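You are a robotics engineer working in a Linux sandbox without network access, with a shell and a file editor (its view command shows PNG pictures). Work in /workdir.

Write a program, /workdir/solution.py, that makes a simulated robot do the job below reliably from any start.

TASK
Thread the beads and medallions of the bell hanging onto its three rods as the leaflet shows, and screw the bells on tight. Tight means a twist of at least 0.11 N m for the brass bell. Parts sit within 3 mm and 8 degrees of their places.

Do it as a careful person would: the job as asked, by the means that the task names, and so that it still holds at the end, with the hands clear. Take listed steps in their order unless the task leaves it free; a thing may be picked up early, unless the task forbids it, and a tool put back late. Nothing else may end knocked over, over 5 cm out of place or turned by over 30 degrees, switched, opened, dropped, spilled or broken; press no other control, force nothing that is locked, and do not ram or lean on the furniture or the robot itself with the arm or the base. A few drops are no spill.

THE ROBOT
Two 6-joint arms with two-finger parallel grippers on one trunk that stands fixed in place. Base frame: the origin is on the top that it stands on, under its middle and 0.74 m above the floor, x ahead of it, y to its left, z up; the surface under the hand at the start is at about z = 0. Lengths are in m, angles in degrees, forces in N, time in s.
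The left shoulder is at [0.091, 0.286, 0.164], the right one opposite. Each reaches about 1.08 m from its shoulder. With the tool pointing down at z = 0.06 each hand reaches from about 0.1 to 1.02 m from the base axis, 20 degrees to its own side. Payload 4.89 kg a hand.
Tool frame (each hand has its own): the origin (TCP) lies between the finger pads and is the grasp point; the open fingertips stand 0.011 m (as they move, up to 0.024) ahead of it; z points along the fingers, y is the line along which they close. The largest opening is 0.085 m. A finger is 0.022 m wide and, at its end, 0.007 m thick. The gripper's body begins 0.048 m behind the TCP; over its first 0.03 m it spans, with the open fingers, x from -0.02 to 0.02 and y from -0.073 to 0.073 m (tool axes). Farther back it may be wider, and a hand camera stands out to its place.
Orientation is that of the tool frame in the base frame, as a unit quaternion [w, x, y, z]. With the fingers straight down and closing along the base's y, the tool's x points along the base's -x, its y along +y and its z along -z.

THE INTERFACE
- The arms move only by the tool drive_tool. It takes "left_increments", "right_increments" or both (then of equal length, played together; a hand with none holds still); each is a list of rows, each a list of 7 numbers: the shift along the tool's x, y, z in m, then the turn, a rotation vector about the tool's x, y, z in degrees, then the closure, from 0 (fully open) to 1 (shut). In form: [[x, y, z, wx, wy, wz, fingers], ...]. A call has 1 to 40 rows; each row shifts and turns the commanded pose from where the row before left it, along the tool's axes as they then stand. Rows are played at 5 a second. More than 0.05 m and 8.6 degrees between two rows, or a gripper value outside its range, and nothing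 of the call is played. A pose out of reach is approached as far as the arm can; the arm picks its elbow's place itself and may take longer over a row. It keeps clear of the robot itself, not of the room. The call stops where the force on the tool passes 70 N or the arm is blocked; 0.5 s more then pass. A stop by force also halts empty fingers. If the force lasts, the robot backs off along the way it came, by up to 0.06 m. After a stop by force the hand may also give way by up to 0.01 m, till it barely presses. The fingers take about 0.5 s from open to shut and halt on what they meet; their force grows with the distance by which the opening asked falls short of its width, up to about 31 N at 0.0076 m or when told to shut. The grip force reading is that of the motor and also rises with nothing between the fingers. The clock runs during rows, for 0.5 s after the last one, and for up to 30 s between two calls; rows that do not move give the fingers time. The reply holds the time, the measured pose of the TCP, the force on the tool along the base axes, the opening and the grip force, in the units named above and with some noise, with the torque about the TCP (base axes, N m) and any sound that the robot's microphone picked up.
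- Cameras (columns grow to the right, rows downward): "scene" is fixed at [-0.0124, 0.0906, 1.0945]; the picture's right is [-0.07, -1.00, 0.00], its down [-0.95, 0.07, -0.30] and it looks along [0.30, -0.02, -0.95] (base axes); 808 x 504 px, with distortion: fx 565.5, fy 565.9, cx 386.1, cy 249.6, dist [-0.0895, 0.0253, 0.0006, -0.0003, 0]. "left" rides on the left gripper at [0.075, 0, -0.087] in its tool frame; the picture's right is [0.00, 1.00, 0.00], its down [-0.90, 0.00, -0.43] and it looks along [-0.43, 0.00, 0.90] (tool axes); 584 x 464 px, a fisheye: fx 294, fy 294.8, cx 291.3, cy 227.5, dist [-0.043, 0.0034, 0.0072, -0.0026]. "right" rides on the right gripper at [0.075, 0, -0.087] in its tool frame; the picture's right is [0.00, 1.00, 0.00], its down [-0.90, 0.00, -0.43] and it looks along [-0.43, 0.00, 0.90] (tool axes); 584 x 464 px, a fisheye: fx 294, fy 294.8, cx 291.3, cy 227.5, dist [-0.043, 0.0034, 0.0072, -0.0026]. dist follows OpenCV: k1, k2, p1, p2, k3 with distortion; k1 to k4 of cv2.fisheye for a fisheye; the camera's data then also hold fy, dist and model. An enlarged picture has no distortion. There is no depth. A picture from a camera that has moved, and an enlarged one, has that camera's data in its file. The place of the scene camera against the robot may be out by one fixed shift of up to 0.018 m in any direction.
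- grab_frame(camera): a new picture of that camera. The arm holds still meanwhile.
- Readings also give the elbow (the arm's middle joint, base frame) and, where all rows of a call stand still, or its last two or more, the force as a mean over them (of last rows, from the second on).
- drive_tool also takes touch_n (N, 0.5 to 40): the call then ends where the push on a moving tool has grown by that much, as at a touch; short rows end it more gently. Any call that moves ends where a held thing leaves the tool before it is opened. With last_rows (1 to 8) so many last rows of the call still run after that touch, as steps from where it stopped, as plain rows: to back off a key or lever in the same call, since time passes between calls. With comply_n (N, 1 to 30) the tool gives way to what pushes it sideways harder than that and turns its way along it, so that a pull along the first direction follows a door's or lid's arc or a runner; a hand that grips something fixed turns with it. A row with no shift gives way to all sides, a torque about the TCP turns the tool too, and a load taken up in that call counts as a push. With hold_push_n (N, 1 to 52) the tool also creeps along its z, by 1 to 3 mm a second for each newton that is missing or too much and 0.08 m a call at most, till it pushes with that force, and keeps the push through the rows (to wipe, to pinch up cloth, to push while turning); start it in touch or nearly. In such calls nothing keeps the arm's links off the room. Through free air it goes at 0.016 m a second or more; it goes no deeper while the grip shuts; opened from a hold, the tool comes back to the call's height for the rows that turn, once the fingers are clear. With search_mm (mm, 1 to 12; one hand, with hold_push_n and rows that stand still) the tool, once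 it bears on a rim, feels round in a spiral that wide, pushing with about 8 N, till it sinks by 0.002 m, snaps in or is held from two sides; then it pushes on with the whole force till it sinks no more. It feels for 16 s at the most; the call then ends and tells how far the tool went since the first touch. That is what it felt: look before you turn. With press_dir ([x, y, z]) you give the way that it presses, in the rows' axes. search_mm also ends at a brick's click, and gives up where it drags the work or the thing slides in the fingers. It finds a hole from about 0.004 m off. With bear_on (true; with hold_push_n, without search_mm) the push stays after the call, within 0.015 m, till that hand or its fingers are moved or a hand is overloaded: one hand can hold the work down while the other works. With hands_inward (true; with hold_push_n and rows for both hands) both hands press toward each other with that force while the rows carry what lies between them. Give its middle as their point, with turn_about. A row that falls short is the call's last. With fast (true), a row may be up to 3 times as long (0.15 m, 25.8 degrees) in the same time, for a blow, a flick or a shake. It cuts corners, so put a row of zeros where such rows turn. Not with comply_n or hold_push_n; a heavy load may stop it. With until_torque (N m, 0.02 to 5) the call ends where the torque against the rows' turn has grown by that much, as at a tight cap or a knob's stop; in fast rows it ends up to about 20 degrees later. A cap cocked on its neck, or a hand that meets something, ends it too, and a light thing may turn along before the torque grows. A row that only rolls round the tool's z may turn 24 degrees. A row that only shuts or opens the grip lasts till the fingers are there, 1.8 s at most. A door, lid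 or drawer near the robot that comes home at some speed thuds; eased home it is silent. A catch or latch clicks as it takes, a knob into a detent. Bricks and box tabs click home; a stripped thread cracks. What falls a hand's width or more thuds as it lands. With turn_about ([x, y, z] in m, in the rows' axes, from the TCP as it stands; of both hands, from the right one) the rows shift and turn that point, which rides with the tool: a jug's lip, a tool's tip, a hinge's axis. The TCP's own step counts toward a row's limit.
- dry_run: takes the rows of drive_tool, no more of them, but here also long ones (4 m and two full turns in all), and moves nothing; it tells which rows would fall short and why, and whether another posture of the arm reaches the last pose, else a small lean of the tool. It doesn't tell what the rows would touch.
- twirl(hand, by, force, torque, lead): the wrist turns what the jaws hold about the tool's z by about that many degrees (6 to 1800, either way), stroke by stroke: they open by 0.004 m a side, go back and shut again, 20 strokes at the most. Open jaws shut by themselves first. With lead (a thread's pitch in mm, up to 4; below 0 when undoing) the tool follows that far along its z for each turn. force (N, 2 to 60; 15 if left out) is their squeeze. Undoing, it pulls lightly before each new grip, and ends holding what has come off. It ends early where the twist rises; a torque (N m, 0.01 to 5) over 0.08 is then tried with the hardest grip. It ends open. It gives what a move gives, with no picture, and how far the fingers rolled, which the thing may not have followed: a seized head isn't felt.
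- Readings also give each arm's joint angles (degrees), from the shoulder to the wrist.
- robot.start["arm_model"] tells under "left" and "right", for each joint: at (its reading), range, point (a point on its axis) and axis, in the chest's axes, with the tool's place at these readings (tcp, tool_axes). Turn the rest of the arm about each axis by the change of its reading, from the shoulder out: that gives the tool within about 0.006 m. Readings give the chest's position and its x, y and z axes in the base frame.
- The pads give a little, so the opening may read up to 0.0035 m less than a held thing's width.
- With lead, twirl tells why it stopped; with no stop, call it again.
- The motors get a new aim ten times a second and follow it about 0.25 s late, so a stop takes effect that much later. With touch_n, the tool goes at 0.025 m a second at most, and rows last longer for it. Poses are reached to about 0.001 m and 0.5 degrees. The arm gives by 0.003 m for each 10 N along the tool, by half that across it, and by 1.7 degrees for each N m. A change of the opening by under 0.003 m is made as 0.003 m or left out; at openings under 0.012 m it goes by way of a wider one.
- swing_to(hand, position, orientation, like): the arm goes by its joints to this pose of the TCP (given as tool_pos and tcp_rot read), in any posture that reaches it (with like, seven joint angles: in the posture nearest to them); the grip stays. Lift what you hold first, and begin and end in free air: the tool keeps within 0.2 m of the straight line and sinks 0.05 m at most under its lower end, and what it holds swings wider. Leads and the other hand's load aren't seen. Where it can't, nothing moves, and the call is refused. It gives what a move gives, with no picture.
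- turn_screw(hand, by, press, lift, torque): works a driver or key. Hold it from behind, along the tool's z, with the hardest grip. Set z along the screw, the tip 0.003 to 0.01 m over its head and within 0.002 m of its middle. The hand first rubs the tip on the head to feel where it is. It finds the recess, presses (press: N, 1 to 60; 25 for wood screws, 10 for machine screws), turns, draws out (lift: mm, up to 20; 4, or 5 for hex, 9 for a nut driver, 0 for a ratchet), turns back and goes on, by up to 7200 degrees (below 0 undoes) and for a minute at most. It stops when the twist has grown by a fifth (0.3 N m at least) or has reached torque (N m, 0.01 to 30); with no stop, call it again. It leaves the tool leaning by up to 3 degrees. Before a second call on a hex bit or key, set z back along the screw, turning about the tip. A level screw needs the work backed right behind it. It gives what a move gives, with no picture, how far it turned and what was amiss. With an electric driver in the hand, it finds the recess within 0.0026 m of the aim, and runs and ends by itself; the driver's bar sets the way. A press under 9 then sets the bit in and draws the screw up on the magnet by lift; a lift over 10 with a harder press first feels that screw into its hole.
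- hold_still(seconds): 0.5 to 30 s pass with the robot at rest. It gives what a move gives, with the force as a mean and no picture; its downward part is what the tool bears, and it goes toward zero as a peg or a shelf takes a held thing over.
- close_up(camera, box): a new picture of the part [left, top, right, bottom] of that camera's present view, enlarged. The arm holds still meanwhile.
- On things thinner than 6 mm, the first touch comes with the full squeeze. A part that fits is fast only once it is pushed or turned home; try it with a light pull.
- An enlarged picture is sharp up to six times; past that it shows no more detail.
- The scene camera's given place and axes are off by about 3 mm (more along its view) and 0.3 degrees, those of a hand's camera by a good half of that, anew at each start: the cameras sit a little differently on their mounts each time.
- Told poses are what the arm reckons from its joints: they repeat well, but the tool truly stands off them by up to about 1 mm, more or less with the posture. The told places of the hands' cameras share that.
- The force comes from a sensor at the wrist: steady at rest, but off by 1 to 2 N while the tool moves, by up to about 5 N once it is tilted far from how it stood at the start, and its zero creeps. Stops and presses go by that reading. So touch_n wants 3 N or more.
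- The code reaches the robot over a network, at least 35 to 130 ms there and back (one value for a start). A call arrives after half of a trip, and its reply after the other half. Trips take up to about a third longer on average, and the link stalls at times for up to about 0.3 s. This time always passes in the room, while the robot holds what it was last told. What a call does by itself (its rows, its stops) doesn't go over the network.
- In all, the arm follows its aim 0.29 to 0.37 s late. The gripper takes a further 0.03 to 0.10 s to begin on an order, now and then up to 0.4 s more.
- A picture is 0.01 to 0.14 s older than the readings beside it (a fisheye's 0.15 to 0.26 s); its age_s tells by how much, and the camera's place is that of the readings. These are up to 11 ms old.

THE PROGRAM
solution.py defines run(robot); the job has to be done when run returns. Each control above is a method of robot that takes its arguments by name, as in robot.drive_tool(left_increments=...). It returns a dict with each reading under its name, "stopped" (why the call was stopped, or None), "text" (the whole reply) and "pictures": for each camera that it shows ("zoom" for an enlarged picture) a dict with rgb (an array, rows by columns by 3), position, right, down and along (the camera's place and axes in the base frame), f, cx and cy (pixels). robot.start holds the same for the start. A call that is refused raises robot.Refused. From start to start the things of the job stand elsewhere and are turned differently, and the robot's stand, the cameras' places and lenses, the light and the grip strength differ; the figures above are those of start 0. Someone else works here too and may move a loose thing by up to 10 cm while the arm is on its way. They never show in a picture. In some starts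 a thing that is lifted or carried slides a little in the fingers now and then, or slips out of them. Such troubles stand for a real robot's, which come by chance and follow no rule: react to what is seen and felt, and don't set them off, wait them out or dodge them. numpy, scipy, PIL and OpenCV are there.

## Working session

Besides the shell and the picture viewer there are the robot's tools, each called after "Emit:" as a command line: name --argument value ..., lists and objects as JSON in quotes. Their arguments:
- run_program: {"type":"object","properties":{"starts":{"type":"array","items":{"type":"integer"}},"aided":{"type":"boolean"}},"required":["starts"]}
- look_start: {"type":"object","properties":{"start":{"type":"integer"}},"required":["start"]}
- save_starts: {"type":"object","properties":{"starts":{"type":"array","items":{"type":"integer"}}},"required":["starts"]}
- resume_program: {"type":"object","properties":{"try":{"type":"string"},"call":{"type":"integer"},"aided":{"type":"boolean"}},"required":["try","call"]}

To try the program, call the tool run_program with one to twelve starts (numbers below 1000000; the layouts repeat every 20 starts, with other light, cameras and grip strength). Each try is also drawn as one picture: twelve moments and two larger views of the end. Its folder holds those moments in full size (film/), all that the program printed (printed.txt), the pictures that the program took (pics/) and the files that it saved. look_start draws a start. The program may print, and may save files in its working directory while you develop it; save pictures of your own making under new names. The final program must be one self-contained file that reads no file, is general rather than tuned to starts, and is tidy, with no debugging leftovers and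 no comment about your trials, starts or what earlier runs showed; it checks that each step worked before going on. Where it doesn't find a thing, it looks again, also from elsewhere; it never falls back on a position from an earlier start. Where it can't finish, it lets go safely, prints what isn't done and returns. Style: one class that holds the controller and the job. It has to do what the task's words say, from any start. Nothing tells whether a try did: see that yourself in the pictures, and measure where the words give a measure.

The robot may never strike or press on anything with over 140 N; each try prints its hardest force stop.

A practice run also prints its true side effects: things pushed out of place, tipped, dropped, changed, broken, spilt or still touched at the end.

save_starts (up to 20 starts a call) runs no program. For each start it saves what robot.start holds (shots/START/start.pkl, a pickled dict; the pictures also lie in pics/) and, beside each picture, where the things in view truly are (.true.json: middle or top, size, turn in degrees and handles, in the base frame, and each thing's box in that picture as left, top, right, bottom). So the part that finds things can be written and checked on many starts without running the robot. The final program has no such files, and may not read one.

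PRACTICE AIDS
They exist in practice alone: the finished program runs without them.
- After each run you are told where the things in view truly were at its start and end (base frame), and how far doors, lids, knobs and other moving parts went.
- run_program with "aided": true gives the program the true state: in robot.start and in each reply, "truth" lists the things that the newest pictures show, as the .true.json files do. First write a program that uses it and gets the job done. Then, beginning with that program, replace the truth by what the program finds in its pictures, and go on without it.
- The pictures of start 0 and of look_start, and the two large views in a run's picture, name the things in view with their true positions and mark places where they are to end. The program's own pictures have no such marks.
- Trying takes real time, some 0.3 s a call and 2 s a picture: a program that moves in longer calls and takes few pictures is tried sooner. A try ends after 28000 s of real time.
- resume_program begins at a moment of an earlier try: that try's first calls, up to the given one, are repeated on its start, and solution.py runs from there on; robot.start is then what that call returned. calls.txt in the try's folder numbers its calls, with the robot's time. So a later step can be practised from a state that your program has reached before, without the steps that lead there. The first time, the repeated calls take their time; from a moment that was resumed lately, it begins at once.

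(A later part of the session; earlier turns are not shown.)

```bash
cd /workdir && for s in 0 4 5 6; do echo "== $s"; grep -v "measure_rods\|hover\|plan_grip\|measure_held\|^ *[0-9.]* add" runs/017_start$s/events.txt | awk '/DROP|ASKEW/{f=1} f{print} /on_rod  -> </{f=0}' | cut -c1-175; done | head -170
```

```text
== 0
 177.7 DROP green bead lift [0.2846 0.2691 0.23  ]
 180.7 HEARD ['heard: thud']
 181.8 thread  -> False 
 192.3 on_rod  -> None  pic58
 196.7 survey [[0.33   0.2692 0.3   ],[green bead]] -> None [<bell [ 0.2784 -0.3355  0.023 ] tilt0@0 yaw0.0 s0.86 c0.54>,<bell [ 0.2842 -0.2697  0.023 ] tilt0@0 yaw0.0 s0.82 c
 196.7 find [green bead,[0.2847 0.2692 0.2299]] -> <green bead [0.2844 0.2697 0.015 ] tilt0@0 yaw0.0 s0.87 c0.90> TRUE green round bead err [-0.6 -0.3  0. ] tilt 0
 201.1 look_closely  -> <green bead [0.2849 0.2694 0.0138] tilt2@-126 yaw0.0 s0.78 c0.91> TRUE green round bead err [-0.1 -0.6 -1.2] tilt 0 pic61
 208.6 pick  -> True 
 220.5 lower_onto  -> True tip [ 0.2951 -0.1601  0.135 ] F [0.5, 0.1, -0.2] foot 0.0667
 221.8 thread  -> True 
 225.4 on_rod  -> <green bead [ 0.2946 -0.1605  0.0474] tilt0@0 yaw0.0 s0.79 c0.74>  pic64
 277.9 ASKEW 41.56197586473621
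 288.7 lower_onto  -> True tip [ 0.2945 -0.0801  0.135 ] F [-0.6, -1.1, 5.7] foot 0.0654
 290.4 thread  -> True 
 297.0 on_rod  -> <orange medallion [ 0.2944 -0.0798  0.0874] tilt0@0 yaw-227.9 s0.73 c0.79>  pic72
 311.1 ASKEW -46.23824926757976
 322.3 lower_onto  -> True tip [ 0.295  -0.1603  0.135 ] F [-0.5, -0.8, 1.4] foot 0.0588
 323.6 thread  -> True 
 328.0 on_rod  -> <blue medallion [ 0.2951 -0.1601  0.0811] tilt0@0 yaw43.5 s0.71 c0.67>  pic76
 349.6 DROP yellow bead tip [ 0.3004 -0.0182  0.2086]
 353.2 thread  -> False 
 361.9 on_rod  -> None  pic79
 364.9 survey [[ 0.33   -0.0179  0.3   ],[yellow bead]] -> None [<bell [ 0.2784 -0.3355  0.023 ] tilt0@0 yaw0.0 s0.86 c0.54>,<bell [ 0.2842 -0.2697  0.023 ] tilt0@0 yaw0.0 s0.
 364.9 find [yellow bead,[ 0.3005 -0.0179  0.2302]] -> <yellow bead [ 0.3544 -0.1012  0.018 ] tilt0@0 yaw0.0 s0.72 c0.71> TRUE yellow barrel bead err [-1.6  0.8  5. ] tilt 0
 379.4 look_closely  -> <yellow bead [ 0.3565 -0.103   0.0136] tilt0@20 yaw0.0 s0.80 c0.80> TRUE yellow barrel bead err [ 0.5 -1.   0.6] tilt 0 pic83
 387.7 pick  -> True 
 400.1 lower_onto  -> True tip [ 0.295  -0.0004  0.135 ] F [0.7, -1.2, 2.0] foot 0.1026
 401.6 thread  -> True 
 404.7 on_rod  -> <yellow bead [ 0.2951 -0.0004  0.1159] tilt0@0 yaw0.0 s0.80 c0.78>  pic86
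== 4
 367.1 DROP blue medallion lift [ 0.3493 -0.4005  0.2299]
 369.9 HEARD ['heard: thud']
 370.9 thread  -> False 
 381.8 on_rod  -> None  pic78
 386.1 survey [[ 0.3495 -0.4006  0.3   ],[blue medallion]] -> None [<bell [ 0.2882 -0.3931  0.023 ] tilt0@0 yaw0.0 s0.85 c0.62>,<bell [ 0.2963 -0.3278  0.023 ] tilt0@0 yaw0.0 
 386.1 find [blue medallion,[ 0.3495 -0.4006  0.2299]] -> <blue medallion [ 0.3495 -0.4     0.027 ] tilt0@0 yaw83.4 s0.82 c0.80> TRUE blue mirror medallion err [-0.5 -0.  -0. 
 393.3 look_closely  -> <blue medallion [ 0.3498 -0.4006  0.0274] tilt0@16 yaw83.3 s0.81 c0.96> TRUE blue mirror medallion err [-0.2 -0.6  0.4] tilt 0 pic82
 401.2 pick  -> True 
 412.6 lower_onto  -> True tip [ 0.2947 -0.0496  0.135 ] F [-0.2, -0.6, 0.9] foot 0.0587
 413.8 thread  -> True 
 419.3 on_rod  -> <blue medallion [ 0.2948 -0.0494  0.0807] tilt0@0 yaw89.8 s0.72 c0.68>  pic85
 528.7 DROP pink bead mid [0.3336 0.0804 0.2243]
 531.3 HEARD ['heard: thud']
 532.4 thread  -> False 
 541.8 on_rod  -> None  pic100
 545.2 survey [[0.3336 0.0804 0.3   ],[pink bead]] -> None [<bell [ 0.2882 -0.3931  0.023 ] tilt0@0 yaw0.0 s0.85 c0.62>,<bell [ 0.2963 -0.3278  0.023 ] tilt0@0 yaw0.0 s0.80 c0
 545.2 find [pink bead,[0.3336 0.0804 0.23  ]] -> <pink bead [0.2298 0.0407 0.013 ] tilt52@129 yaw-135.5 s0.79 c0.83> TRUE pink round bead err [-0.2  0.7  2. ] tilt 129
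 550.6 look_closely  -> <pink bead [0.2292 0.0407 0.0124] tilt51@129 yaw-135.7 s0.79 c0.85> TRUE pink round bead err [-0.8  0.7  1.4] tilt 129 pic103
 557.0 pick  -> False 
 562.8 survey [[0.33   0.0408 0.3   ],[pink bead]] -> None [<bell [ 0.2882 -0.3931  0.023 ] tilt0@0 yaw0.0 s0.85 c0.62>,<bell [ 0.2963 -0.3278  0.023 ] tilt0@0 yaw0.0 s0.80 c0
 562.8 find [pink bead,[0.2293 0.0408 0.2302]] -> <pink bead [0.2296 0.0407 0.0138] tilt52@128 yaw-135.6 s0.79 c0.82> TRUE pink round bead err [-0.4  0.7  2.8] tilt 129
 568.3 look_closely  -> <pink bead [0.2293 0.0409 0.011 ] tilt50@128 yaw-144.1 s0.77 c0.89> TRUE pink round bead err [-0.7  0.9  0. ] tilt 129 pic106
 574.7 pick  -> False 
 580.6 survey [[0.33   0.0409 0.3   ],[pink bead]] -> None [<bell [ 0.2882 -0.3931  0.023 ] tilt0@0 yaw0.0 s0.85 c0.62>,<bell [ 0.2963 -0.3278  0.023 ] tilt0@0 yaw0.0 s0.80 c0
 580.6 find [pink bead,[0.2294 0.0409 0.2297]] -> <pink bead [0.2297 0.0407 0.0118] tilt50@130 yaw-125.5 s0.79 c0.83> TRUE pink round bead err [-0.3  0.7  0.8] tilt 129
 587.1 look_closely  -> <pink bead [0.2293 0.04   0.0121] tilt51@128 yaw-144.2 s0.78 c0.83> TRUE pink round bead err [-0.7 -0.   1.1] tilt 129 pic109
 595.4 pick  -> True 
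 605.5 set_down  -> None [0.5201 0.1692 0.0291] [<pink bead [0.5204 0.1694 0.0119] tilt51@101 yaw-172.6 s0.00 c0.00>]
 609.9 find [pink bead,[0.5203 0.1692 0.2302]] -> <pink bead [0.5204 0.1694 0.0119] tilt51@101 yaw-172.6 s0.00 c0.00> TRUE yellow barrel bead err [178.4 -53.6  -6.1] tilt 0
 618.3 look_closely  -> <pink bead [0.5207 0.1708 0.0111] tilt50@101 yaw-172.6 s0.75 c0.88> TRUE pink round bead err [-0.3  0.8  0.1] tilt 129 pic110
 626.6 pick  -> True 
 639.5 set_down  -> None [0.5284 0.1754 0.028 ] [<pink bead [0.5214 0.1696 0.0117] tilt8@129 yaw-58.5 s0.00 c0.00>]
 643.9 find [pink bead,[0.5276 0.1757 0.23  ]] -> <pink bead [0.5214 0.1696 0.0117] tilt8@129 yaw-58.5 s0.00 c0.00> TRUE pink round bead err [ 0.4 -0.4  0.7] tilt 129
 651.1 look_closely  -> <pink bead [0.5226 0.1694 0.0096] tilt1@147 yaw-58.5 s0.76 c0.93> TRUE pink round bead err [-0.4  0.4 -0.4] tilt 180 pic111
 659.3 pick  -> True 
 671.0 lower_onto  -> True tip [ 0.2951 -0.1291  0.135 ] F [0.1, -0.4, 0.5] foot 0.1089
 672.3 thread  -> True 
 675.4 on_rod  -> <pink bead [ 0.2949 -0.1295  0.1184] tilt0@0 yaw0.0 s0.80 c0.77>  pic114
== 5
 284.4 ASKEW 30.48688641506905
 296.5 lower_onto  -> True tip [ 0.2952 -0.1594  0.135 ] F [-0.7, -0.2, 5.4] foot 0.0590
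 298.3 thread  -> True 
 304.9 on_rod  -> <blue medallion [ 0.2951 -0.1585  0.0811] tilt0@0 yaw-239.4 s0.73 c0.61>  pic67
 355.6 DROP pink bead mid [ 0.3179 -0.0563  0.2112]
 358.3 HEARD ['heard: thud']
 359.5 thread  -> False 
 368.9 on_rod  -> None  pic74
 372.1 survey [[ 0.33   -0.0562  0.3   ],[pink bead]] -> None [<bell [ 0.2797 -0.3499  0.023 ] tilt0@0 yaw0.0 s0.82 c0.52>,<bell [ 0.2796 -0.416   0.023 ] tilt0@0 yaw0.0 s0.83
 388.8 survey [[ 0.33 -0.09  0.3 ],[pink bead]] -> None [<bell [ 0.2797 -0.3499  0.023 ] tilt0@0 yaw0.0 s0.82 c0.52>,<bell [ 0.2796 -0.416   0.023 ] tilt0@0 yaw0.0 s0.83 c0.88
 404.6 survey [[0.33 0.17 0.3 ],[pink bead]] -> None [<bell [ 0.2797 -0.3499  0.023 ] tilt0@0 yaw0.0 s0.82 c0.52>,<bell [ 0.2796 -0.416   0.023 ] tilt0@0 yaw0.0 s0.83 c0.88>,<
 421.8 is_solid  -> True  pic85
 421.8 survey [[ 0.55 -0.09  0.36],[pink bead]] -> None [<bell [ 0.2797 -0.3499  0.023 ] tilt0@0 yaw0.0 s0.82 c0.52>,<bell [ 0.2796 -0.416   0.023 ] tilt0@0 yaw0.0 s0.83 c0.88
 421.8 find [pink bead,[ 0.3179 -0.0562  0.23  ]] -> <pink bead [ 0.6879 -0.1091  0.015 ] tilt0@0 yaw0.0 s0.75 c0.85> 
 427.8 look_closely  -> <pink bead [ 0.689  -0.1092  0.01  ] tilt1@117 yaw-0.0 s0.76 c0.91>  pic86
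 434.1 pick  -> False 
 450.0 is_solid  -> True  pic90
 450.0 survey [[ 0.6901 -0.1088  0.36  ],[pink bead]] -> None [<bell [ 0.2797 -0.3499  0.023 ] tilt0@0 yaw0.0 s0.82 c0.52>,<bell [ 0.2796 -0.416   0.023 ] tilt0@0 yaw0.0 s0.83
 450.0 find [pink bead,[ 0.6901 -0.1088  0.2299]] -> <pink bead [ 0.6896 -0.1091  0.015 ] tilt0@0 yaw0.0 s0.74 c0.89> 
 457.5 look_closely  -> <pink bead [ 0.6892 -0.1094  0.0103] tilt1@131 yaw-0.0 s0.76 c0.90>  pic91
 466.2 pick  -> True 
 478.7 lower_onto  -> True tip [ 0.2949 -0.079   0.135 ] F [-0.7, -0.4, 3.7] foot 0.1087
 480.0 thread  -> True 
 483.4 on_rod  -> <pink bead [ 0.2949 -0.0787  0.1187] tilt0@0 yaw0.0 s0.80 c0.78>  pic94
 542.4 DROP bell lift [ 0.2774 -0.2842  0.2304]
 545.5 HEARD ['heard: thud']
 546.7 thread  -> False 
 557.3 on_rod  -> None  pic102
 560.9 survey [[ 0.33   -0.2839  0.3   ],[bell]] -> None [<bell [ 0.2772 -0.27    0.0196] tilt49@-66 yaw17.8 s0.80 c0.82>,<bell [ 0.2794 -0.4159  0.023 ] tilt0@0 yaw0.0 s0.78 
 560.9 find [bell,[ 0.2777 -0.2839  0.2301]] -> <bell [ 0.2772 -0.27    0.0196] tilt49@-66 yaw17.8 s0.80 c0.82> TRUE brass bell err [ 0.2  0.  -2.4] tilt 48
 571.4 look_closely  -> <bell [ 0.2769 -0.2695  0.021 ] tilt48@-66 yaw17.9 s0.76 c0.85> TRUE brass bell err [-0.1  0.5 -1. ] tilt 48 pic107
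 581.2 pick  -> True 
 593.1 set_down  -> None [0.5224 0.1719 0.0356] [<bell [0.5201 0.17   0.0162] tilt48@40 yaw-236.2 s0.00 c0.00>]
 597.5 find [bell,[0.5225 0.1721 0.23  ]] -> <bell [0.5201 0.17   0.0162] tilt48@40 yaw-236.2 s0.00 c0.00> TRUE green round bead err [225.1 169.  -32.8] tilt 0
 612.6 look_closely  -> <bell [0.5234 0.1723 0.0153] tilt61@41 yaw-225.0 s0.79 c0.87> TRUE brass bell err [0.4 0.3 1.3] tilt 60 pic108
 622.1 pick  -> True 
 637.3 set_down  -> None [0.5273 0.1752 0.0377] [<bell [0.5199 0.1688 0.0198] tilt0@114 yaw-47.8 s0.00 c0.00>]
 641.7 find [bell,[0.5276 0.1751 0.2299]] -> <bell [0.5199 0.1688 0.0198] tilt0@114 yaw-47.8 s0.00 c0.00> TRUE brass bell err [-3.1 -3.2  5.8] tilt 60
 649.8 look_closely  -> <bell [0.5191 0.1692 0.019 ] tilt0@9 yaw0.0 s0.74 c0.87> TRUE brass bell err [-0.9  0.2  1. ] tilt 0 pic109
 659.5 pick  -> True 
 671.0 lower_onto  -> True tip [0.2945 0.0012 0.135 ] F [0.0, 0.5, 0.8] foot 0.1317
 675.5 thread  -> True 
 681.1 on_rod  -> <bell [0.2945 0.001  0.1494] tilt0@0 yaw0.0 s0.84 c0.87>  pic112
== 6
 233.6 DROP blue medallion lift [ 0.2904 -0.2923  0.2301]
 237.6 ASKEW 17.33934079188498
 237.6 thread  -> False 
 249.0 on_rod  -> None  pic60
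 253.5 survey [[ 0.33   -0.2921  0.3   ],[blue medallion]] -> None [<bell [ 0.2246 -0.3528  0.023 ] tilt0@0 yaw0.0 s0.87 c0.78>,<bell [ 0.2286 -0.2869  0.023 ] tilt0@0 yaw0.0 
 253.5 find [blue medallion,[ 0.2901 -0.2921  0.23  ]] -> <blue medallion [ 0.291  -0.2911  0.027 ] tilt0@0 yaw87.0 s0.84 c0.84> TRUE blue mirror medallion err [ 1.  -0.1  0. 
 260.9 look_closely  -> <blue medallion [ 0.2903 -0.292   0.0276] tilt0@-100 yaw87.1 s0.83 c0.95> TRUE blue mirror medallion err [ 0.3 -1.   0.6] tilt 0 pic64
 269.3 pick  -> True 
 280.9 lower_onto  -> True tip [0.2456 0.0505 0.135 ] F [-0.9, -1.1, 4.2] foot 0.0586
 282.7 thread  -> True 
 288.4 on_rod  -> <blue medallion [0.2459 0.051  0.0821] tilt0@0 yaw89.1 s0.73 c0.67>  pic67
 302.9 ASKEW 28.70500663849002
 313.8 lower_onto  -> True tip [ 0.2458 -0.0294  0.135 ] F [-0.3, -1.0, 2.6] foot 0.0645
 315.1 thread  -> True 
 321.4 on_rod  -> <orange medallion [ 0.2458 -0.0286  0.0871] tilt0@0 yaw-241.7 s0.73 c0.75>  pic71
 340.1 DROP blue medallion tip [ 0.2492 -0.1057  0.2243]
 343.9 thread  -> False 
 355.6 on_rod  -> None  pic74
 370.0 is_solid  -> True  pic78
 370.0 survey [[ 0.33   -0.1056  0.3   ],[blue medallion]] -> None [<bell [ 0.2246 -0.3528  0.023 ] tilt0@0 yaw0.0 s0.87 c0.78>,<bell [ 0.2286 -0.2869  0.023 ] tilt0@0 yaw0.0 
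 370.0 find [blue medallion,[ 0.2491 -0.1056  0.2299]] -> <blue medallion [ 0.6354 -0.0747  0.027 ] tilt0@0 yaw-202.2 s0.81 c0.65> TRUE blue mirror medallion err [-3.6 -1.7  5
 381.6 look_closely  -> <blue medallion [ 0.6395 -0.073   0.0228] tilt0@106 yaw-202.4 s0.73 c0.90> TRUE blue mirror medallion err [ 0.5 -0.   0.8] tilt 0 pic79
 391.2 pick  -> True 
 391.2 ASKEW -12.704980415337559
 405.4 lower_onto  -> True tip [ 0.2462 -0.1096  0.135 ] F [-0.3, -0.2, 0.1] foot 0.0586
 406.8 thread  -> True 
 412.8 on_rod  -> <blue medallion [ 0.2456 -0.1091  0.0798] tilt0@0 yaw77.3 s0.75 c0.64>  pic82
```

```bash
cd /workdir && for s in 2 3 7; do echo "== $s"; grep -v "measure_rods\|hover\|measure_held\|^ *[0-9.]* add\|thread\|lower_onto" runs/017_start$s/events.txt | awk '/DROP/{f=1} f{print} /on_rod  -> </{f=0}' | sed 's/-> None \[<.*pic/pic/' | cut -c1-165 | head -62; done
```

```text
== 2
 133.3 DROP yellow bead tip [ 0.2482 -0.0881  0.2081]
 146.0 on_rod  -> None  pic49
 157.8 survey [[ 0.33   -0.0881  0.3   ],[yellow bead]] pic53
 157.8 find [yellow bead,[ 0.2479 -0.0881  0.23  ]] -> <yellow bead [ 0.3654 -0.329   0.0135] tilt89@-97 yaw-10.1 s0.79 c0.72> TRUE yellow barrel bead err [-0.6  2. 
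 157.8 plan_grip  -> <grip [ 0.3657 -0.3271  0.0305] yaw83 lean0 w0.0220 upFalse> 
 167.3 look_closely  -> <yellow bead [ 0.3662 -0.3316  0.0124] tilt88@-97 yaw-9.0 s0.76 c0.71> TRUE yellow barrel bead err [ 0.2 -0.6  1.4] tilt 92 pic54
 167.3 plan_grip  -> <grip [ 0.3665 -0.3296  0.0293] yaw83 lean0 w0.0220 upFalse> 
 185.6 pick  -> True 
 197.2 set_down  -> None [0.5218 0.1711 0.0282] [<yellow bead [0.5201 0.1697 0.0115] tilt88@-140 yaw-43.2 s0.00 c0.00>]
 201.6 find [yellow bead,[0.5217 0.1714 0.2302]] -> <yellow bead [0.5201 0.1697 0.0115] tilt88@-140 yaw-43.2 s0.00 c0.00> TRUE pink round bead err [220.1 -16.3  -3.5
 207.5 plan_grip  -> <grip [0.5139 0.1645 0.0282] yaw40 lean-29 w0.0220 upFalse> 
 213.7 plan_grip  -> <grip [0.5045 0.1529 0.027 ] yaw33 lean-29 w0.0220 upFalse> 
 221.3 look_closely  -> <yellow bead [0.5113 0.1575 0.0104] tilt88@-147 yaw-61.1 s0.81 c0.82> TRUE yellow barrel bead err [-0.7 -0.5 -0.6] tilt 92 pic56
 221.3 plan_grip  -> <grip [0.5045 0.1531 0.0271] yaw33 lean-29 w0.0220 upFalse> 
 230.0 pick  -> True 
 237.3 HEARD ['heard: thud']
 237.3 set_down  -> None [0.5205 0.1725 0.3568] [<yellow bead [0.5111 0.1647 0.3427] tilt17@-142 yaw-51.7 s0.00 c0.00>]
 240.8 find [yellow bead,[0.5208 0.1726 0.3565]] -> <yellow bead [0.5111 0.1647 0.3427] tilt17@-142 yaw-51.7 s0.00 c0.00> TRUE yellow barrel bead err [ -0.9   6.7 33
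 240.8 plan_grip  -> <grip [0.5087 0.1628 0.3575] yaw38 lean-6 w0.0220 upFalse> 
 243.0 look_closely  -> None  pic57
 243.0 pick  -> False 
 262.9 is_solid  -> True  pic62
 262.9 survey [[0.5188 0.1724 0.36  ],[yellow bead]] pic62
 262.9 find [yellow bead,[0.5188 0.1724 0.3587]] -> <yellow bead [0.6014 0.2467 0.0124] tilt89@69 yaw-203.6 s0.76 c0.77> TRUE yellow barrel bead err [-0.6 -1.3  1.4]
 262.9 plan_grip  -> <grip [0.6007 0.2449 0.0294] yaw69 lean0 w0.0220 upFalse> 
 271.1 look_closely  -> <yellow bead [0.6021 0.2469 0.0111] tilt89@69 yaw-202.2 s0.78 c0.80> TRUE yellow barrel bead err [ 0.1 -1.1  0.1] tilt 92 pic63
 271.1 plan_grip  -> <grip [0.6014 0.245  0.0281] yaw69 lean0 w0.0220 upFalse> 
 279.5 pick  -> True 
 289.3 set_down  -> None [0.5178 0.1684 0.0278] [<yellow bead [0.5198 0.1701 0.0111] tilt89@40 yaw-235.6 s0.00 c0.00>]
 293.8 find [yellow bead,[0.518  0.1684 0.2303]] -> <yellow bead [0.5198 0.1701 0.0111] tilt89@40 yaw-235.6 s0.00 c0.00> TRUE yellow barrel bead err [-82.2 -77.9   0
 293.8 plan_grip  -> <grip [0.5105 0.1622 0.0279] yaw40 lean-30 w0.0220 upFalse> 
 300.1 look_closely  -> <yellow bead [0.5202 0.1699 0.0106] tilt88@39 yaw-231.2 s0.81 c0.81> TRUE yellow barrel bead err [ 0.2 -1.1 -0.4] tilt 92 pic64
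 300.1 plan_grip  -> <grip [0.5108 0.1623 0.0274] yaw39 lean-29 w0.0220 upFalse> 
 308.5 pick  -> True 
 316.1 HEARD ['heard: thud']
 316.1 set_down  -> None [0.5213 0.174  0.3525] [<yellow bead [0.5121 0.1668 0.3358] tilt160@41 yaw-50.4 s0.00 c0.00>]
 319.6 find [yellow bead,[0.5213 0.1741 0.3525]] -> <yellow bead [0.5121 0.1668 0.3358] tilt160@41 yaw-50.4 s0.00 c0.00> TRUE yellow barrel bead err [ -7.9  -4.2 324
 319.6 plan_grip  -> <grip [0.5038 0.1597 0.3514] yaw41 lean-30 w0.0220 upFalse> 
 324.4 look_closely  -> None  pic65
 324.4 pick  -> False 
 343.9 is_solid  -> True  pic70
 343.9 survey [[0.5037 0.1594 0.36  ],[yellow bead]] pic70
 343.9 find [yellow bead,[0.5037 0.1594 0.4214]] -> <yellow bead [0.2969 0.2507 0.018 ] tilt0@0 yaw0.0 s0.77 c0.78> TRUE yellow barrel bead err [ 0.9 -1.3  0. ] tilt
 343.9 plan_grip  -> <grip [0.2969 0.2507 0.033 ] yaw0 lean0 w0.0220 upTrue> 
 351.2 look_closely  -> <yellow bead [0.2962 0.2516 0.0188] tilt0@-57 yaw-0.0 s0.80 c0.87> TRUE yellow barrel bead err [ 0.2 -0.4  0.8] tilt 0 pic71
 351.2 plan_grip  -> <grip [0.2962 0.2516 0.0338] yaw-0 lean0 w0.0220 upTrue> 
 358.9 pick  -> True 
 375.6 on_rod  -> <yellow bead [ 0.2453 -0.0804  0.0523] tilt0@0 yaw0.0 s0.75 c0.66>  pic74
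== 3
 416.8 DROP blue medallion lift [ 0.2919 -0.3988  0.2299]
 419.6 HEARD ['heard: thud']
 420.6 ASKEW -13.051743529072041
 432.3 on_rod  -> None  pic84
 436.7 survey [[ 0.33   -0.3987  0.3   ],[blue medallion]] pic87
 436.7 find [blue medallion,[ 0.2916 -0.3987  0.23  ]] -> <blue medallion [ 0.2916 -0.4015  0.027 ] tilt0@0 yaw88.1 s0.82 c0.83> TRUE blue mirror medallion err [ 0.6
 436.7 plan_grip  -> <grip [ 0.2917 -0.3985  0.0487] yaw88 lean10 w0.0158 upTrue> 
 444.3 look_closely  -> <blue medallion [ 0.2912 -0.4015  0.0276] tilt0@100 yaw88.0 s0.79 c0.92> TRUE blue mirror medallion err [ 0.2 -1.5  0.6] tilt 0 pic88
 444.3 plan_grip  -> <grip [ 0.2913 -0.3986  0.0493] yaw88 lean10 w0.0158 upTrue> 
 452.1 pick  -> True 
 452.1 ASKEW 31.727869627639933
 471.5 on_rod  -> <blue medallion [ 0.246  -0.0499  0.0806] tilt0@0 yaw-237.8 s0.71 c0.63>  pic91
== 7
 155.4 DROP yellow bead lift [0.3442 0.081  0.2302]
 158.2 HEARD ['heard: thud']
 169.2 on_rod  -> None  pic53
 172.8 survey [[0.3444 0.0811 0.3   ],[yellow bead]] pic57
 172.8 find [yellow bead,[0.3444 0.0811 0.2301]] -> <yellow bead [0.367  0.0814 0.0169] tilt88@-153 yaw-63.7 s0.78 c0.81> TRUE yellow barrel bead err [-1.   0.4  0.9
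 172.8 plan_grip  -> <grip [0.3688 0.0823 0.0338] yaw27 lean0 w0.0220 upFalse> 
 181.1 look_closely  -> <yellow bead [0.3666 0.0811 0.0162] tilt88@-153 yaw-63.7 s0.81 c0.83> TRUE yellow barrel bead err [-1.4  0.1  0.2] tilt 92 pic58
 181.1 plan_grip  -> <grip [0.3684 0.082  0.0331] yaw27 lean0 w0.0220 upFalse> 
 189.7 pick  -> True 
 199.6 set_down  -> None [0.5219 0.1712 0.0277] [<yellow bead [0.5201 0.1697 0.0111] tilt88@-140 yaw-50.1 s0.00 c0.00>]
 204.1 find [yellow bead,[0.5214 0.1713 0.2299]] -> <yellow bead [0.5201 0.1697 0.0111] tilt88@-140 yaw-50.1 s0.00 c0.00> TRUE yellow barrel bead err [152.1  88.7  -
 204.1 plan_grip  -> <grip [0.5139 0.1646 0.0278] yaw40 lean-29 w0.0220 upFalse> 
 210.5 look_closely  -> <yellow bead [0.5204 0.17   0.0106] tilt88@-141 yaw-51.4 s0.82 c0.78> TRUE yellow barrel bead err [-1.6  0.  -0.4] tilt 92 pic59
 210.5 plan_grip  -> <grip [0.5141 0.165  0.0273] yaw39 lean-29 w0.0220 upFalse> 
 219.3 pick  -> True 
 228.7 HEARD ['heard: thud, thud']
 228.7 set_down  -> None [0.5324 0.1804 0.3182] [<yellow bead [0.52   0.1699 0.3101] tilt0@27 yaw-50.0 s0.00 c0.00>]
 232.2 find [yellow bead,[0.5325 0.1803 0.3184]] -> <yellow bead [0.52   0.1699 0.3101] tilt0@27 yaw-50.0 s0.00 c0.00> TRUE yellow barrel bead err [ -2.   -0.1 299.1
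 232.2 plan_grip  -> <grip [0.52   0.1699 0.3251] yaw-5 lean0 w0.0221 upTrue> 
 234.5 look_closely  -> None  pic60
 234.5 pick  -> False 
 241.3 survey [[0.531  0.1802 0.36  ],[yellow bead]] pic64
 241.3 find [yellow bead,[0.531  0.1802 0.3225]] -> <yellow bead [0.3339 0.2136 0.018 ] tilt0@0 yaw0.0 s0.79 c0.75> TRUE yellow barrel bead err [-0.1  0.6  0. ] tilt
 241.3 plan_grip  -> <grip [0.3339 0.2136 0.033 ] yaw0 lean0 w0.0220 upTrue> 
 252.1 look_closely  -> <yellow bead [0.3327 0.2128 0.0184] tilt0@-105 yaw0.0 s0.81 c0.86> TRUE yellow barrel bead err [-1.3 -0.2  0.4] tilt 0 pic65
 252.1 plan_grip  -> <grip [0.3327 0.2128 0.0334] yaw0 lean0 w0.0220 upTrue> 
 259.5 pick  -> True 
 276.6 on_rod  -> <yellow bead [ 0.2943 -0.1303  0.0516] tilt0@0 yaw0.0 s0.76 c0.65>  pic68
 332.4 DROP blue medallion tip [ 0.3112 -0.0449  0.2253]
 347.8 on_rod  -> None  pic75
 374.0 is_solid  -> True  pic79
 374.0 survey [[ 0.33  -0.045  0.3  ],[blue medallion]] pic79
 374.0 find [blue medallion,[ 0.3107 -0.045   0.2302]] -> <blue medallion [0.5379 0.0673 0.0112] tilt90@62 yaw-258.2 s0.82 c0.54> TRUE blue mirror medallion err [-3.
 374.0 plan_grip  -> <grip [0.5368 0.0706 0.0287] yaw-253 lean0 w0.0439 upFalse> 
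 384.5 look_closely  -> <blue medallion [0.5406 0.0679 0.0086] tilt90@-163 yaw-57.0 s0.80 c0.45> TRUE blue mirror medallion err [-0.4 -0.1  0.6] tilt 90 pic80
 384.5 plan_grip  -> <grip [0.5406 0.0679 0.026 ] yaw-253 lean0 w0.0439 upFalse> 
 394.4 pick  -> True 
 405.0 set_down  -> None [0.5189 0.1685 0.0247] [<blue medallion [0.5195 0.1691 0.0086] tilt90@131 yaw-120.6 s0.00 c0.00>]
 409.5 find [blue medallion,[0.5187 0.1689 0.2298]] -> <blue medallion [0.5195 0.1691 0.0086] tilt90@131 yaw-120.6 s0.00 c0.00> TRUE blue mirror medallion err [-21.5
 409.5 plan_grip  -> <grip [0.5229 0.1652 0.0284] yaw-229 lean-30 w0.0438 upFalse> 
 418.3 plan_grip  -> <grip [0.5253 0.1684 0.0281] yaw-185 lean-30 w0.0439 upFalse> 
 435.2 look_closely  -> <blue medallion [0.5203 0.1691 0.0083] tilt90@-5 yaw5.2 s0.83 c0.48> TRUE blue mirror medallion err [0.3 0.1 0.3] tilt 90 pic82
 435.2 plan_grip  -> <grip [0.5355 0.1678 0.0281] yaw-185 lean-30 w0.0439 upFalse> 
 444.9 pick  -> True 
 457.0 HEARD ['heard: thud']
 457.0 set_down  -> None [0.5335 0.1777 0.3491] [<blue medallion [0.5197 0.1791 0.3282] tilt18@177 yaw-95.3 s0.00 c0.00>]
 460.5 find [blue medallion,[0.5335 0.1778 0.3492]] -> <blue medallion [0.5197 0.1791 0.3282] tilt18@177 yaw-95.3 s0.00 c0.00> TRUE blue mirror medallion err [ -0.3 
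 460.5 plan_grip  -> <grip [0.5143 0.1794 0.3496] yaw-3 lean-6 w0.0443 upFalse> 
 464.7 look_closely  -> None  pic83
 464.7 pick  -> False 
 480.2 is_solid  -> True  pic87
 480.2 survey [[0.5146 0.1797 0.36  ],[blue medallion]] pic87
 480.2 find [blue medallion,[0.5146 0.1797 0.4197]] -> <blue medallion [0.6542 0.2545 0.027 ] tilt0@0 yaw72.7 s0.73 c0.67> TRUE blue mirror medallion err [-3.8 -0.5 
 480.2 plan_grip  -> <grip [0.6542 0.2545 0.049 ] yaw73 lean0 w0.0158 upTrue> 
 488.4 look_closely  -> <blue medallion [0.6569 0.2549 0.0229] tilt0@5 yaw72.6 s0.77 c0.88> TRUE blue mirror medallion err [-1.1 -0.1  0.9] tilt 180 pic88
 488.4 plan_grip  -> <grip [0.6569 0.2549 0.0449] yaw73 lean0 w0.0160 upTrue> 
 498.1 pick  -> True 
 519.5 on_rod  -> <blue medallion [ 0.2939 -0.049   0.0804] tilt0@0 yaw-269.6 s0.73 c0.68>  pic91
```

```bash
cd /workdir && for s in 0 4 5 6; do echo "== $s"; grep "medallion_skew\|run_down\|HEARD" runs/017_start$s/events.txt | tr '\n' ';' | sed 's/medallion_skew  ->/sk/g'; echo; grep -A1 "run_down" runs/017_start$s/events.txt | grep on_rod| cut -c1-100; done; grep -B1 -A8 "^ *55[0-9].*plan_grip  ->" runs/017_start4/log.txt | cut -c1-220 | tail -30
```

```text
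== 0
 180.7 HEARD ['heard: thud']; 469.4 sk -0.701 ; 582.8 run_down  -> True ; 591.8 sk 53.689 ; 611.9 sk 0.221 ; 722.0 run_down  -> True ; 730.6 sk -46.489 ; 748.3 sk 0.253 ; 855.5 run_down  -> True ; 864.8 sk -1.851 ; 867.5 sk 0.510 ; 870.4 sk 0.228 ;
 589.4 on_rod  -> <bell [ 0.2941 -0.0006  0.1468] tilt0@0 yaw0.0 s0.82 c0.88>  pic100
 728.2 on_rod  -> <bell [ 0.2938 -0.081   0.1471] tilt0@0 yaw0.0 s0.83 c0.87>  pic107
 861.9 on_rod  -> <bell [ 0.2936 -0.1612  0.1466] tilt0@0 yaw0.0 s0.80 c0.86>  pic114
== 4
 117.6 HEARD ['heard: thud']; 369.9 HEARD ['heard: thud']; 531.3 HEARD ['heard: thud']; 705.9 sk -0.436 ; 819.0 run_down  -> True ; 827.3 sk -0.156 ; 932.0 run_down  -> True ; 940.2 sk -0.430 ;1172.8 run_down  -> True ;1180.0 sk -1.057 ;1183.1 sk -0.425 ;1185.8 sk -0.494 ;
 824.9 on_rod  -> <bell [ 0.294  -0.0498  0.1465] tilt0@0 yaw0.0 s0.82 c0.88>  pic124
 937.9 on_rod  -> <bell [ 0.2939 -0.1297  0.1465] tilt0@0 yaw0.0 s0.82 c0.87>  pic130
1177.1 on_rod  -> <bell [ 0.2937 -0.2093  0.1466] tilt0@0 yaw0.0 s0.81 c0.87>  pic147
== 5
 358.3 HEARD ['heard: thud']; 521.8 sk -0.112 ; 545.5 HEARD ['heard: thud']; 756.8 run_down  -> True ; 764.5 sk -0.758 ; 886.8 run_down  -> True ; 895.8 sk 30.559 ; 916.3 sk 0.561 ;1026.5 run_down  -> True ;1036.1 sk -0.722 ;1039.2 sk -0.954 ;1042.3 sk 0.210 ;
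 761.6 on_rod  -> <bell [0.2942 0.0011 0.1467] tilt0@0 yaw0.0 s0.84 c0.86>  pic113
 893.3 on_rod  -> <bell [ 0.2944 -0.0797  0.1469] tilt0@0 yaw0.0 s0.82 c0.85>  pic122
1033.0 on_rod  -> <bell [ 0.2946 -0.1599  0.1472] tilt0@0 yaw0.0 s0.80 c0.87>  pic129
== 6
 503.9 sk -0.158 ; 625.3 run_down  -> True ; 635.2 sk 27.705 ; 654.8 sk -0.823 ; 766.7 run_down  -> True ; 775.6 sk -14.267 ; 794.0 sk -0.715 ; 908.5 run_down  -> True ; 918.0 sk -0.471 ; 921.0 sk -0.507 ; 924.2 sk -0.819 ;
 632.5 on_rod  -> <bell [0.2452 0.0505 0.1471] tilt0@0 yaw0.0 s0.82 c0.85>  pic100
 773.0 on_rod  -> <bell [ 0.2448 -0.0301  0.1467] tilt0@0 yaw0.0 s0.83 c0.85>  pic107
 915.0 on_rod  -> <bell [ 0.2451 -0.1103  0.1469] tilt0@0 yaw0.0 s0.82 c0.85>  pic114
 550.6 dry_run False
 550.6 *** plan_grip  -> <grip [0.2292 0.0407 0.0294] yaw9 lean0 w0.0191 upFalse> 
 553.0 drive_tool l 1 {} [0.2296, 0.0406, 0.0648] J6 55.9 F [0.0, -0.5, 0.3] T [0.07, -0.01, 0.01] gap 0.036  
 555.3 drive_tool l 8 {'touch_n': 8} [0.2292, 0.0407, 0.0342] J6 55.9 F [0.5, -0.2, 1.6] T [-0.01, 0.0, 0.01] gap 0.036 stopped in row 8 (left hand): the force on the tool changed by as much as was asked; the commanded p
 557.0 drive_tool l 5 {} [0.2293, 0.0409, 0.2305] J6 55.9 F [0.0, -0.6, -0.4] T [0.09, -0.01, 0.0] gap 0.036  
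 557.0 *** pick  -> False 
 557.8 drive_tool l 1 {} [0.2294, 0.0408, 0.2302] J6 55.9 F [0.1, -0.3, -0.3] T [0.05, 0.0, 0.01] gap 0.036  
 560.4 hold_still l 0 {'seconds': 2} [0.2294, 0.0408, 0.2302] J6 55.9 F [0.1, -0.6, -0.4] T [0.09, 0.0, 0.01] gap 0.036  
 560.4 > find [pink bead,[0.2293 0.0408 0.2302]]
 560.4 > survey [[0.33   0.0408 0.3   ],[pink bead]]
```

```bash
cd /workdir && for s in 2 3; do echo "== $s"; grep -v "measure_rods\|hover\|measure_held\|^ *[0-9.]* add\|thread\|lower_onto" runs/017_start$s/events.txt | awk -v t0=$([ $s = 2 ] && echo 376 || echo 560) '$1>t0' | sed 's/-> None \[<.*pic/pic/' | cut -c1-165 | head -48; done; awk '$1>165 && $1<198' runs/017_start2/log.txt | grep drive_tool | cut -c1-250
```

```text
== 2
 381.2 look_closely  -> <green bead [0.2349 0.2485 0.0144] tilt1@-55 yaw-0.0 s0.77 c0.90> TRUE green round bead err [ 0.9 -0.5 -0.6] tilt 0 pic75
 381.2 plan_grip  -> <grip [0.2378 0.2485 0.0313] yaw-0 lean10 w0.0220 upTrue> 
 389.6 pick  -> True 
 406.6 on_rod  -> <green bead [ 0.2452 -0.1604  0.0493] tilt0@0 yaw0.0 s0.79 c0.74>  pic78
 406.6 find [blue medallion,[ 0.2453 -0.0003  0.135 ]] -> <blue medallion [ 0.2945 -0.3564  0.027 ] tilt0@0 yaw87.4 s0.81 c0.82> TRUE blue mirror medallion err [-18.
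 412.9 plan_grip  -> <grip [ 0.2945 -0.3564  0.049 ] yaw87 lean0 w0.0158 upTrue> 
 419.2 plan_grip  -> <grip [ 0.313  -0.3558  0.0499] yaw84 lean0 w0.0158 upTrue> 
 425.1 look_closely  -> <blue medallion [ 0.3132 -0.3558  0.0279] tilt0@-137 yaw84.4 s0.78 c0.95> TRUE blue mirror medallion err [ 0.2 -0.8  0.9] tilt 0 pic80
 425.1 plan_grip  -> <grip [ 0.3132 -0.3558  0.0499] yaw84 lean0 w0.0158 upTrue> 
 433.5 pick  -> True 
 452.4 on_rod  -> <blue medallion [0.2453 0.0008 0.0808] tilt0@0 yaw-269.8 s0.68 c0.66>  pic83
 452.4 find [orange medallion,[ 0.2451 -0.0804  0.135 ]] -> <orange medallion [ 0.2976 -0.2905  0.027 ] tilt0@0 yaw87.6 s0.80 c0.81> TRUE orange mirror medallion err
 452.4 plan_grip  -> <grip [ 0.2976 -0.2905  0.049 ] yaw88 lean0 w0.0158 upTrue> 
 459.0 plan_grip  -> <grip [ 0.3104 -0.2943  0.0315] yaw-245 lean0 w0.0438 upFalse> 
 467.2 look_closely  -> <orange medallion [ 0.3088 -0.2898  0.0136] tilt90@161 yaw-166.8 s0.69 c0.51> TRUE orange mirror medallion err [ 0.8 -0.8  0.6] tilt 90 pic85
 467.2 plan_grip  -> <grip [ 0.3088 -0.2898  0.0311] yaw71 lean0 w0.0438 upFalse> 
 478.4 pick  -> False 
 485.4 survey [[ 0.33   -0.2892  0.3   ],[orange medallion]] pic87
 485.4 find [orange medallion,[ 0.3088 -0.2892  0.2299]] -> <orange medallion [ 0.3114 -0.2903  0.0123] tilt88@71 yaw79.7 s0.80 c0.46> TRUE orange mirror medallion e
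 485.4 plan_grip  -> <grip [ 0.3146 -0.2887  0.0295] yaw26 lean0 w0.0436 upFalse> 
 495.0 look_closely  -> <orange medallion [ 0.3101 -0.29    0.0131] tilt89@-64 yaw81.5 s0.77 c0.46> TRUE orange mirror medallion err [0.1 0.  0.1] tilt 90 pic88
 495.0 plan_grip  -> <grip [ 0.3123 -0.2944  0.0305] yaw-244 lean0 w0.0440 upFalse> 
 510.9 pick  -> True 
 522.4 set_down  -> None [0.5171 0.1663 0.0253] [<orange medallion [0.5212 0.1694 0.0086] tilt89@-140 yaw-12.2 s0.00 c0.00>]
 527.0 find [orange medallion,[0.5167 0.1666 0.2298]] -> <orange medallion [0.5212 0.1694 0.0086] tilt89@-140 yaw-12.2 s0.00 c0.00> TRUE pink round bead err [221.2 -
 532.8 plan_grip  -> <grip [0.5095 0.1597 0.0284] yaw40 lean-30 w0.0439 upFalse> 
 539.1 plan_grip  -> <grip [0.5214 0.1643 0.0279] yaw86 lean-30 w0.0438 upFalse> 
 549.0 look_closely  -> <orange medallion [0.522  0.1698 0.0081] tilt90@86 yaw-152.4 s0.75 c0.64> TRUE orange mirror medallion err [-0.  -1.2  0.1] tilt 90 pic90
 549.0 plan_grip  -> <grip [0.5216 0.1646 0.028 ] yaw86 lean-30 w0.0438 upFalse> 
 558.5 pick  -> True 
 572.6 HEARD ['heard: thud']
 572.6 set_down  -> None [0.52  0.178 0.293] [<orange medallion [0.5074 0.165  0.284 ] tilt168@39 yaw-44.8 s0.00 c0.00>]
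 576.0 find [orange medallion,[0.5202 0.1781 0.2929]] -> <orange medallion [0.5074 0.165  0.284 ] tilt168@39 yaw-44.8 s0.00 c0.00> TRUE orange mirror medallion err [
 576.0 plan_grip  -> <grip [0.5003 0.1591 0.2928] yaw39 lean-30 w0.0451 upFalse> 
 578.1 look_closely  -> None  pic91
 578.1 pick  -> False 
 599.7 is_solid  -> True  pic97
 599.7 survey [[0.5181 0.1773 0.36  ],[orange medallion]] pic97
 599.7 find [orange medallion,[0.5181 0.1773 0.2986]] -> <orange medallion [0.4778 0.2061 0.0102] tilt90@129 yaw-81.6 s0.76 c0.48> TRUE orange mirror medallion err [
 599.7 plan_grip  -> <grip [0.4811 0.2021 0.03  ] yaw-231 lean-30 w0.0439 upFalse> 
 610.1 look_closely  -> <orange medallion [0.4774 0.2056 0.0083] tilt90@129 yaw-117.1 s0.77 c0.63> TRUE orange mirror medallion err [ 0.4 -0.4  0.3] tilt 90 pic98
 610.1 plan_grip  -> <grip [0.4807 0.2015 0.0282] yaw-231 lean-30 w0.0438 upFalse> 
 619.6 pick  -> True 
 635.1 HEARD ['heard: thud']
 635.1 set_down  -> None [0.5058 0.1841 0.2884] [<orange medallion [0.4929 0.1698 0.2808] tilt171@41 yaw-42.6 s0.00 c0.00>]
 638.6 find [orange medallion,[0.5059 0.184  0.2884]] -> <orange medallion [0.4929 0.1698 0.2808] tilt171@41 yaw-42.6 s0.00 c0.00> TRUE orange mirror medallion err [
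 638.6 plan_grip  -> <grip [0.4857 0.1636 0.2896] yaw41 lean-30 w0.0453 upFalse> 
 644.0 look_closely  -> None  pic99
== 3
 574.4 on_rod  -> <yellow bead [ 0.2454 -0.0501  0.1155] tilt0@0 yaw0.0 s0.73 c0.56>  pic105
 574.4 find [pink bead,[ 0.2459 -0.1305  0.135 ]] -> <pink bead [0.2999 0.1373 0.015 ] tilt0@0 yaw0.0 s0.79 c0.91> TRUE pink round bead err [0.9 0.3 0. ] tilt 0
 574.4 plan_grip  -> <grip [0.2999 0.1373 0.032 ] yaw0 lean0 w0.0219 upTrue> 
 579.2 look_closely  -> <pink bead [0.2999 0.1372 0.014 ] tilt1@138 yaw-0.0 s0.72 c0.92> TRUE pink round bead err [ 0.9  0.2 -1. ] tilt 0 pic106
 579.2 plan_grip  -> <grip [0.2999 0.1372 0.031 ] yaw-0 lean0 w0.0220 upTrue> 
 587.1 pick  -> True 
 593.4 HEARD ['heard: thud']
 603.2 on_rod  -> None  pic108
 631.5 is_solid  -> True  pic115
 631.5 survey [[ 0.33 -0.18  0.3 ],[pink bead]] pic115
 631.5 find [pink bead,[ 0.2611 -0.18    0.2302]] -> <pink bead [ 0.5425 -0.0764  0.015 ] tilt0@0 yaw0.0 s0.75 c0.78> TRUE pink round bead err [-2.5 -1.4  5. ] tilt 
 635.1 plan_grip  -> <grip [ 0.5425 -0.0764  0.032 ] yaw0 lean0 w0.0219 upTrue> 
 642.4 look_closely  -> <pink bead [ 0.5457 -0.0748  0.0096] tilt0@99 yaw-0.0 s0.76 c0.92> TRUE pink round bead err [ 0.7  0.2 -0.4] tilt 180 pic116
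 642.4 plan_grip  -> <grip [ 0.5457 -0.0748  0.0266] yaw-0 lean0 w0.0220 upTrue> 
 651.8 pick  -> True 
 667.4 on_rod  -> <pink bead [ 0.2456 -0.1305  0.119 ] tilt0@0 yaw0.0 s0.80 c0.76>  pic119
 678.2 survey [[ 0.33   -0.2106  0.3   ],[yellow bead]] pic122
 696.8 is_solid  -> False  pic126
 696.8 survey [[ 0.33 -0.09  0.3 ],[yellow bead]] pic126
 716.1 is_solid  -> False  pic132
 716.1 survey [[ 0.33 -0.35  0.3 ],[yellow bead]] pic132
 732.8 is_solid  -> True  pic140
 732.8 survey [[ 0.55 -0.09  0.36],[yellow bead]] pic140
 732.8 find [yellow bead,[ 0.2457 -0.2106  0.135 ]] -> <yellow bead [0.6683 0.1262 0.0184] tilt52@-116 yaw-29.6 s0.63 c0.75> TRUE yellow barrel bead err [-2.7 -2.8  
 738.7 plan_grip  -> <grip [0.669  0.1276 0.0342] yaw64 lean0 w0.0220 upFalse> 
 743.1 look_closely  -> <yellow bead [0.6693 0.1304 0.0248] tilt49@-102 yaw-18.1 s0.59 c0.67> TRUE yellow barrel bead err [-1.7  1.4 13.8] tilt 92 pic141
 743.1 plan_grip  -> <grip [0.6696 0.1319 0.0405] yaw78 lean0 w0.0220 upFalse> 
 746.6 pick  -> False 
 768.3 is_solid  -> True  pic147
 768.3 survey [[0.6411 0.1544 0.36  ],[yellow bead]] pic147
 768.3 find [yellow bead,[0.6411 0.1544 0.3876]] -> <yellow bead [0.6694 0.131  0.0194] tilt48@-106 yaw-18.0 s0.57 c0.68> TRUE yellow barrel bead err [-1.6  2.   8.4
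 768.3 plan_grip  -> <grip [0.6689 0.1315 0.035 ] yaw-46 lean0 w0.0265 upFalse> 
 772.2 look_closely  -> <yellow bead [0.6694 0.1318 0.0224] tilt46@-106 yaw-18.0 s0.57 c0.68> TRUE yellow barrel bead err [-1.6  2.8 11.4] tilt 92 pic148
 772.2 plan_grip  -> <grip [0.6689 0.1327 0.038 ] yaw-61 lean0 w0.0257 upFalse> 
 776.0 pick  -> False 
 794.2 is_solid  -> True  pic152
 794.2 survey [[0.646  0.1418 0.36  ],[yellow bead]] pic152
 794.2 find [yellow bead,[0.646  0.1418 0.3682]] -> <yellow bead [0.6689 0.1306 0.0215] tilt48@-106 yaw-18.1 s0.57 c0.68> TRUE yellow barrel bead err [-2.1  1.6 10.5
 794.2 plan_grip  -> <grip [0.6686 0.1318 0.0372] yaw-76 lean0 w0.0260 upFalse> 
 798.3 look_closely  -> <yellow bead [0.6715 0.1344 0.0184] tilt25@120 yaw-129.3 s0.57 c0.67> TRUE yellow barrel bead err [0.5 5.4 7.4] tilt 92 pic153
 798.3 plan_grip  -> <grip [0.6719 0.1344 0.0336] yaw-0 lean0 w0.0244 upFalse> 
 804.0 pick  -> False 
 820.8 is_solid  -> True  pic157
 820.8 survey [[0.6563 0.1266 0.36  ],[yellow bead]] pic157
 820.8 find [yellow bead,[0.6563 0.1266 0.3551]] -> <yellow bead [0.6712 0.1289 0.0251] tilt84@177 yaw-91.4 s0.57 c0.60> TRUE yellow barrel bead err [ 0.2 -0.1 14.1]
 820.8 plan_grip  -> <grip [0.6713 0.1284 0.0419] yaw-78 lean0 w0.0269 upFalse> 
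 824.4 look_closely  -> <yellow bead [0.6714 0.1302 0.029 ] tilt81@175 yaw-92.7 s0.57 c0.59> TRUE yellow barrel bead err [ 0.4  1.2 18. ] tilt 92 pic158
 824.4 plan_grip  -> <grip [0.6715 0.1297 0.0457] yaw-80 lean0 w0.0271 upFalse> 
 166.2 drive_tool r 4 {} [0.366, -0.3272, 0.1004] J6 -90.5 F [0.3, -0.1, 0.0] T [0.0, 0.05, 0.02] gap 0.0389  
 169.8 drive_tool r 1 {} [0.366, -0.3292, 0.0642] J6 -91.4 F [0.8, 1.3, 0.1] T [-0.19, 0.12, 0.0] gap 0.0389  
 172.0 drive_tool r 7 {'touch_n': 8} [0.3663, -0.3292, 0.0291] J6 -91.4 F [0.6, 0.8, 0.0] T [-0.11, 0.1, 0.01] gap 0.0389  
 183.7 drive_tool r 5 {} [0.3666, -0.3294, 0.0292] J6 -91.5 F [-0.7, 0.0, 0.4] T [-0.08, -0.01, 0.2] gap 0.0259  
 185.6 drive_tool r 6 {} [0.3665, -0.3292, 0.2301] J6 -91.2 F [0.4, 0.5, -0.2] T [-0.07, 0.06, -0.01] gap 0.0221  
 187.1 drive_tool r 4 {} [0.3662, -0.3294, 0.3605] J6 -91.2 F [-0.2, 1.1, -0.6] T [-0.15, -0.03, 0.0] gap 0.0221  
 190.6 drive_tool r 14 {} [0.5206, 0.1723, 0.3605] J6 2.0 F [0.1, 0.6, 0.4] T [-0.09, 0.01, 0.0] gap 0.0221  
 192.9 drive_tool r 8 {} [0.5214, 0.1712, 0.058] J6 1.8 F [-0.4, 0.4, 0.0] T [-0.07, -0.05, 0.03] gap 0.0221  
 195.8 drive_tool r 11 {'touch_n': 6} [0.5217, 0.1711, 0.0283] J6 1.8 F [0.0, 0.7, 0.2] T [-0.11, 0.02, 0.0] gap 0.0221  
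 197.2 drive_tool r 2 {} [0.5218, 0.1711, 0.0282] J6 1.7 F [-0.1, 0.9, 0.0] T [-0.14, -0.01, 0.01] gap 0.0389  
```

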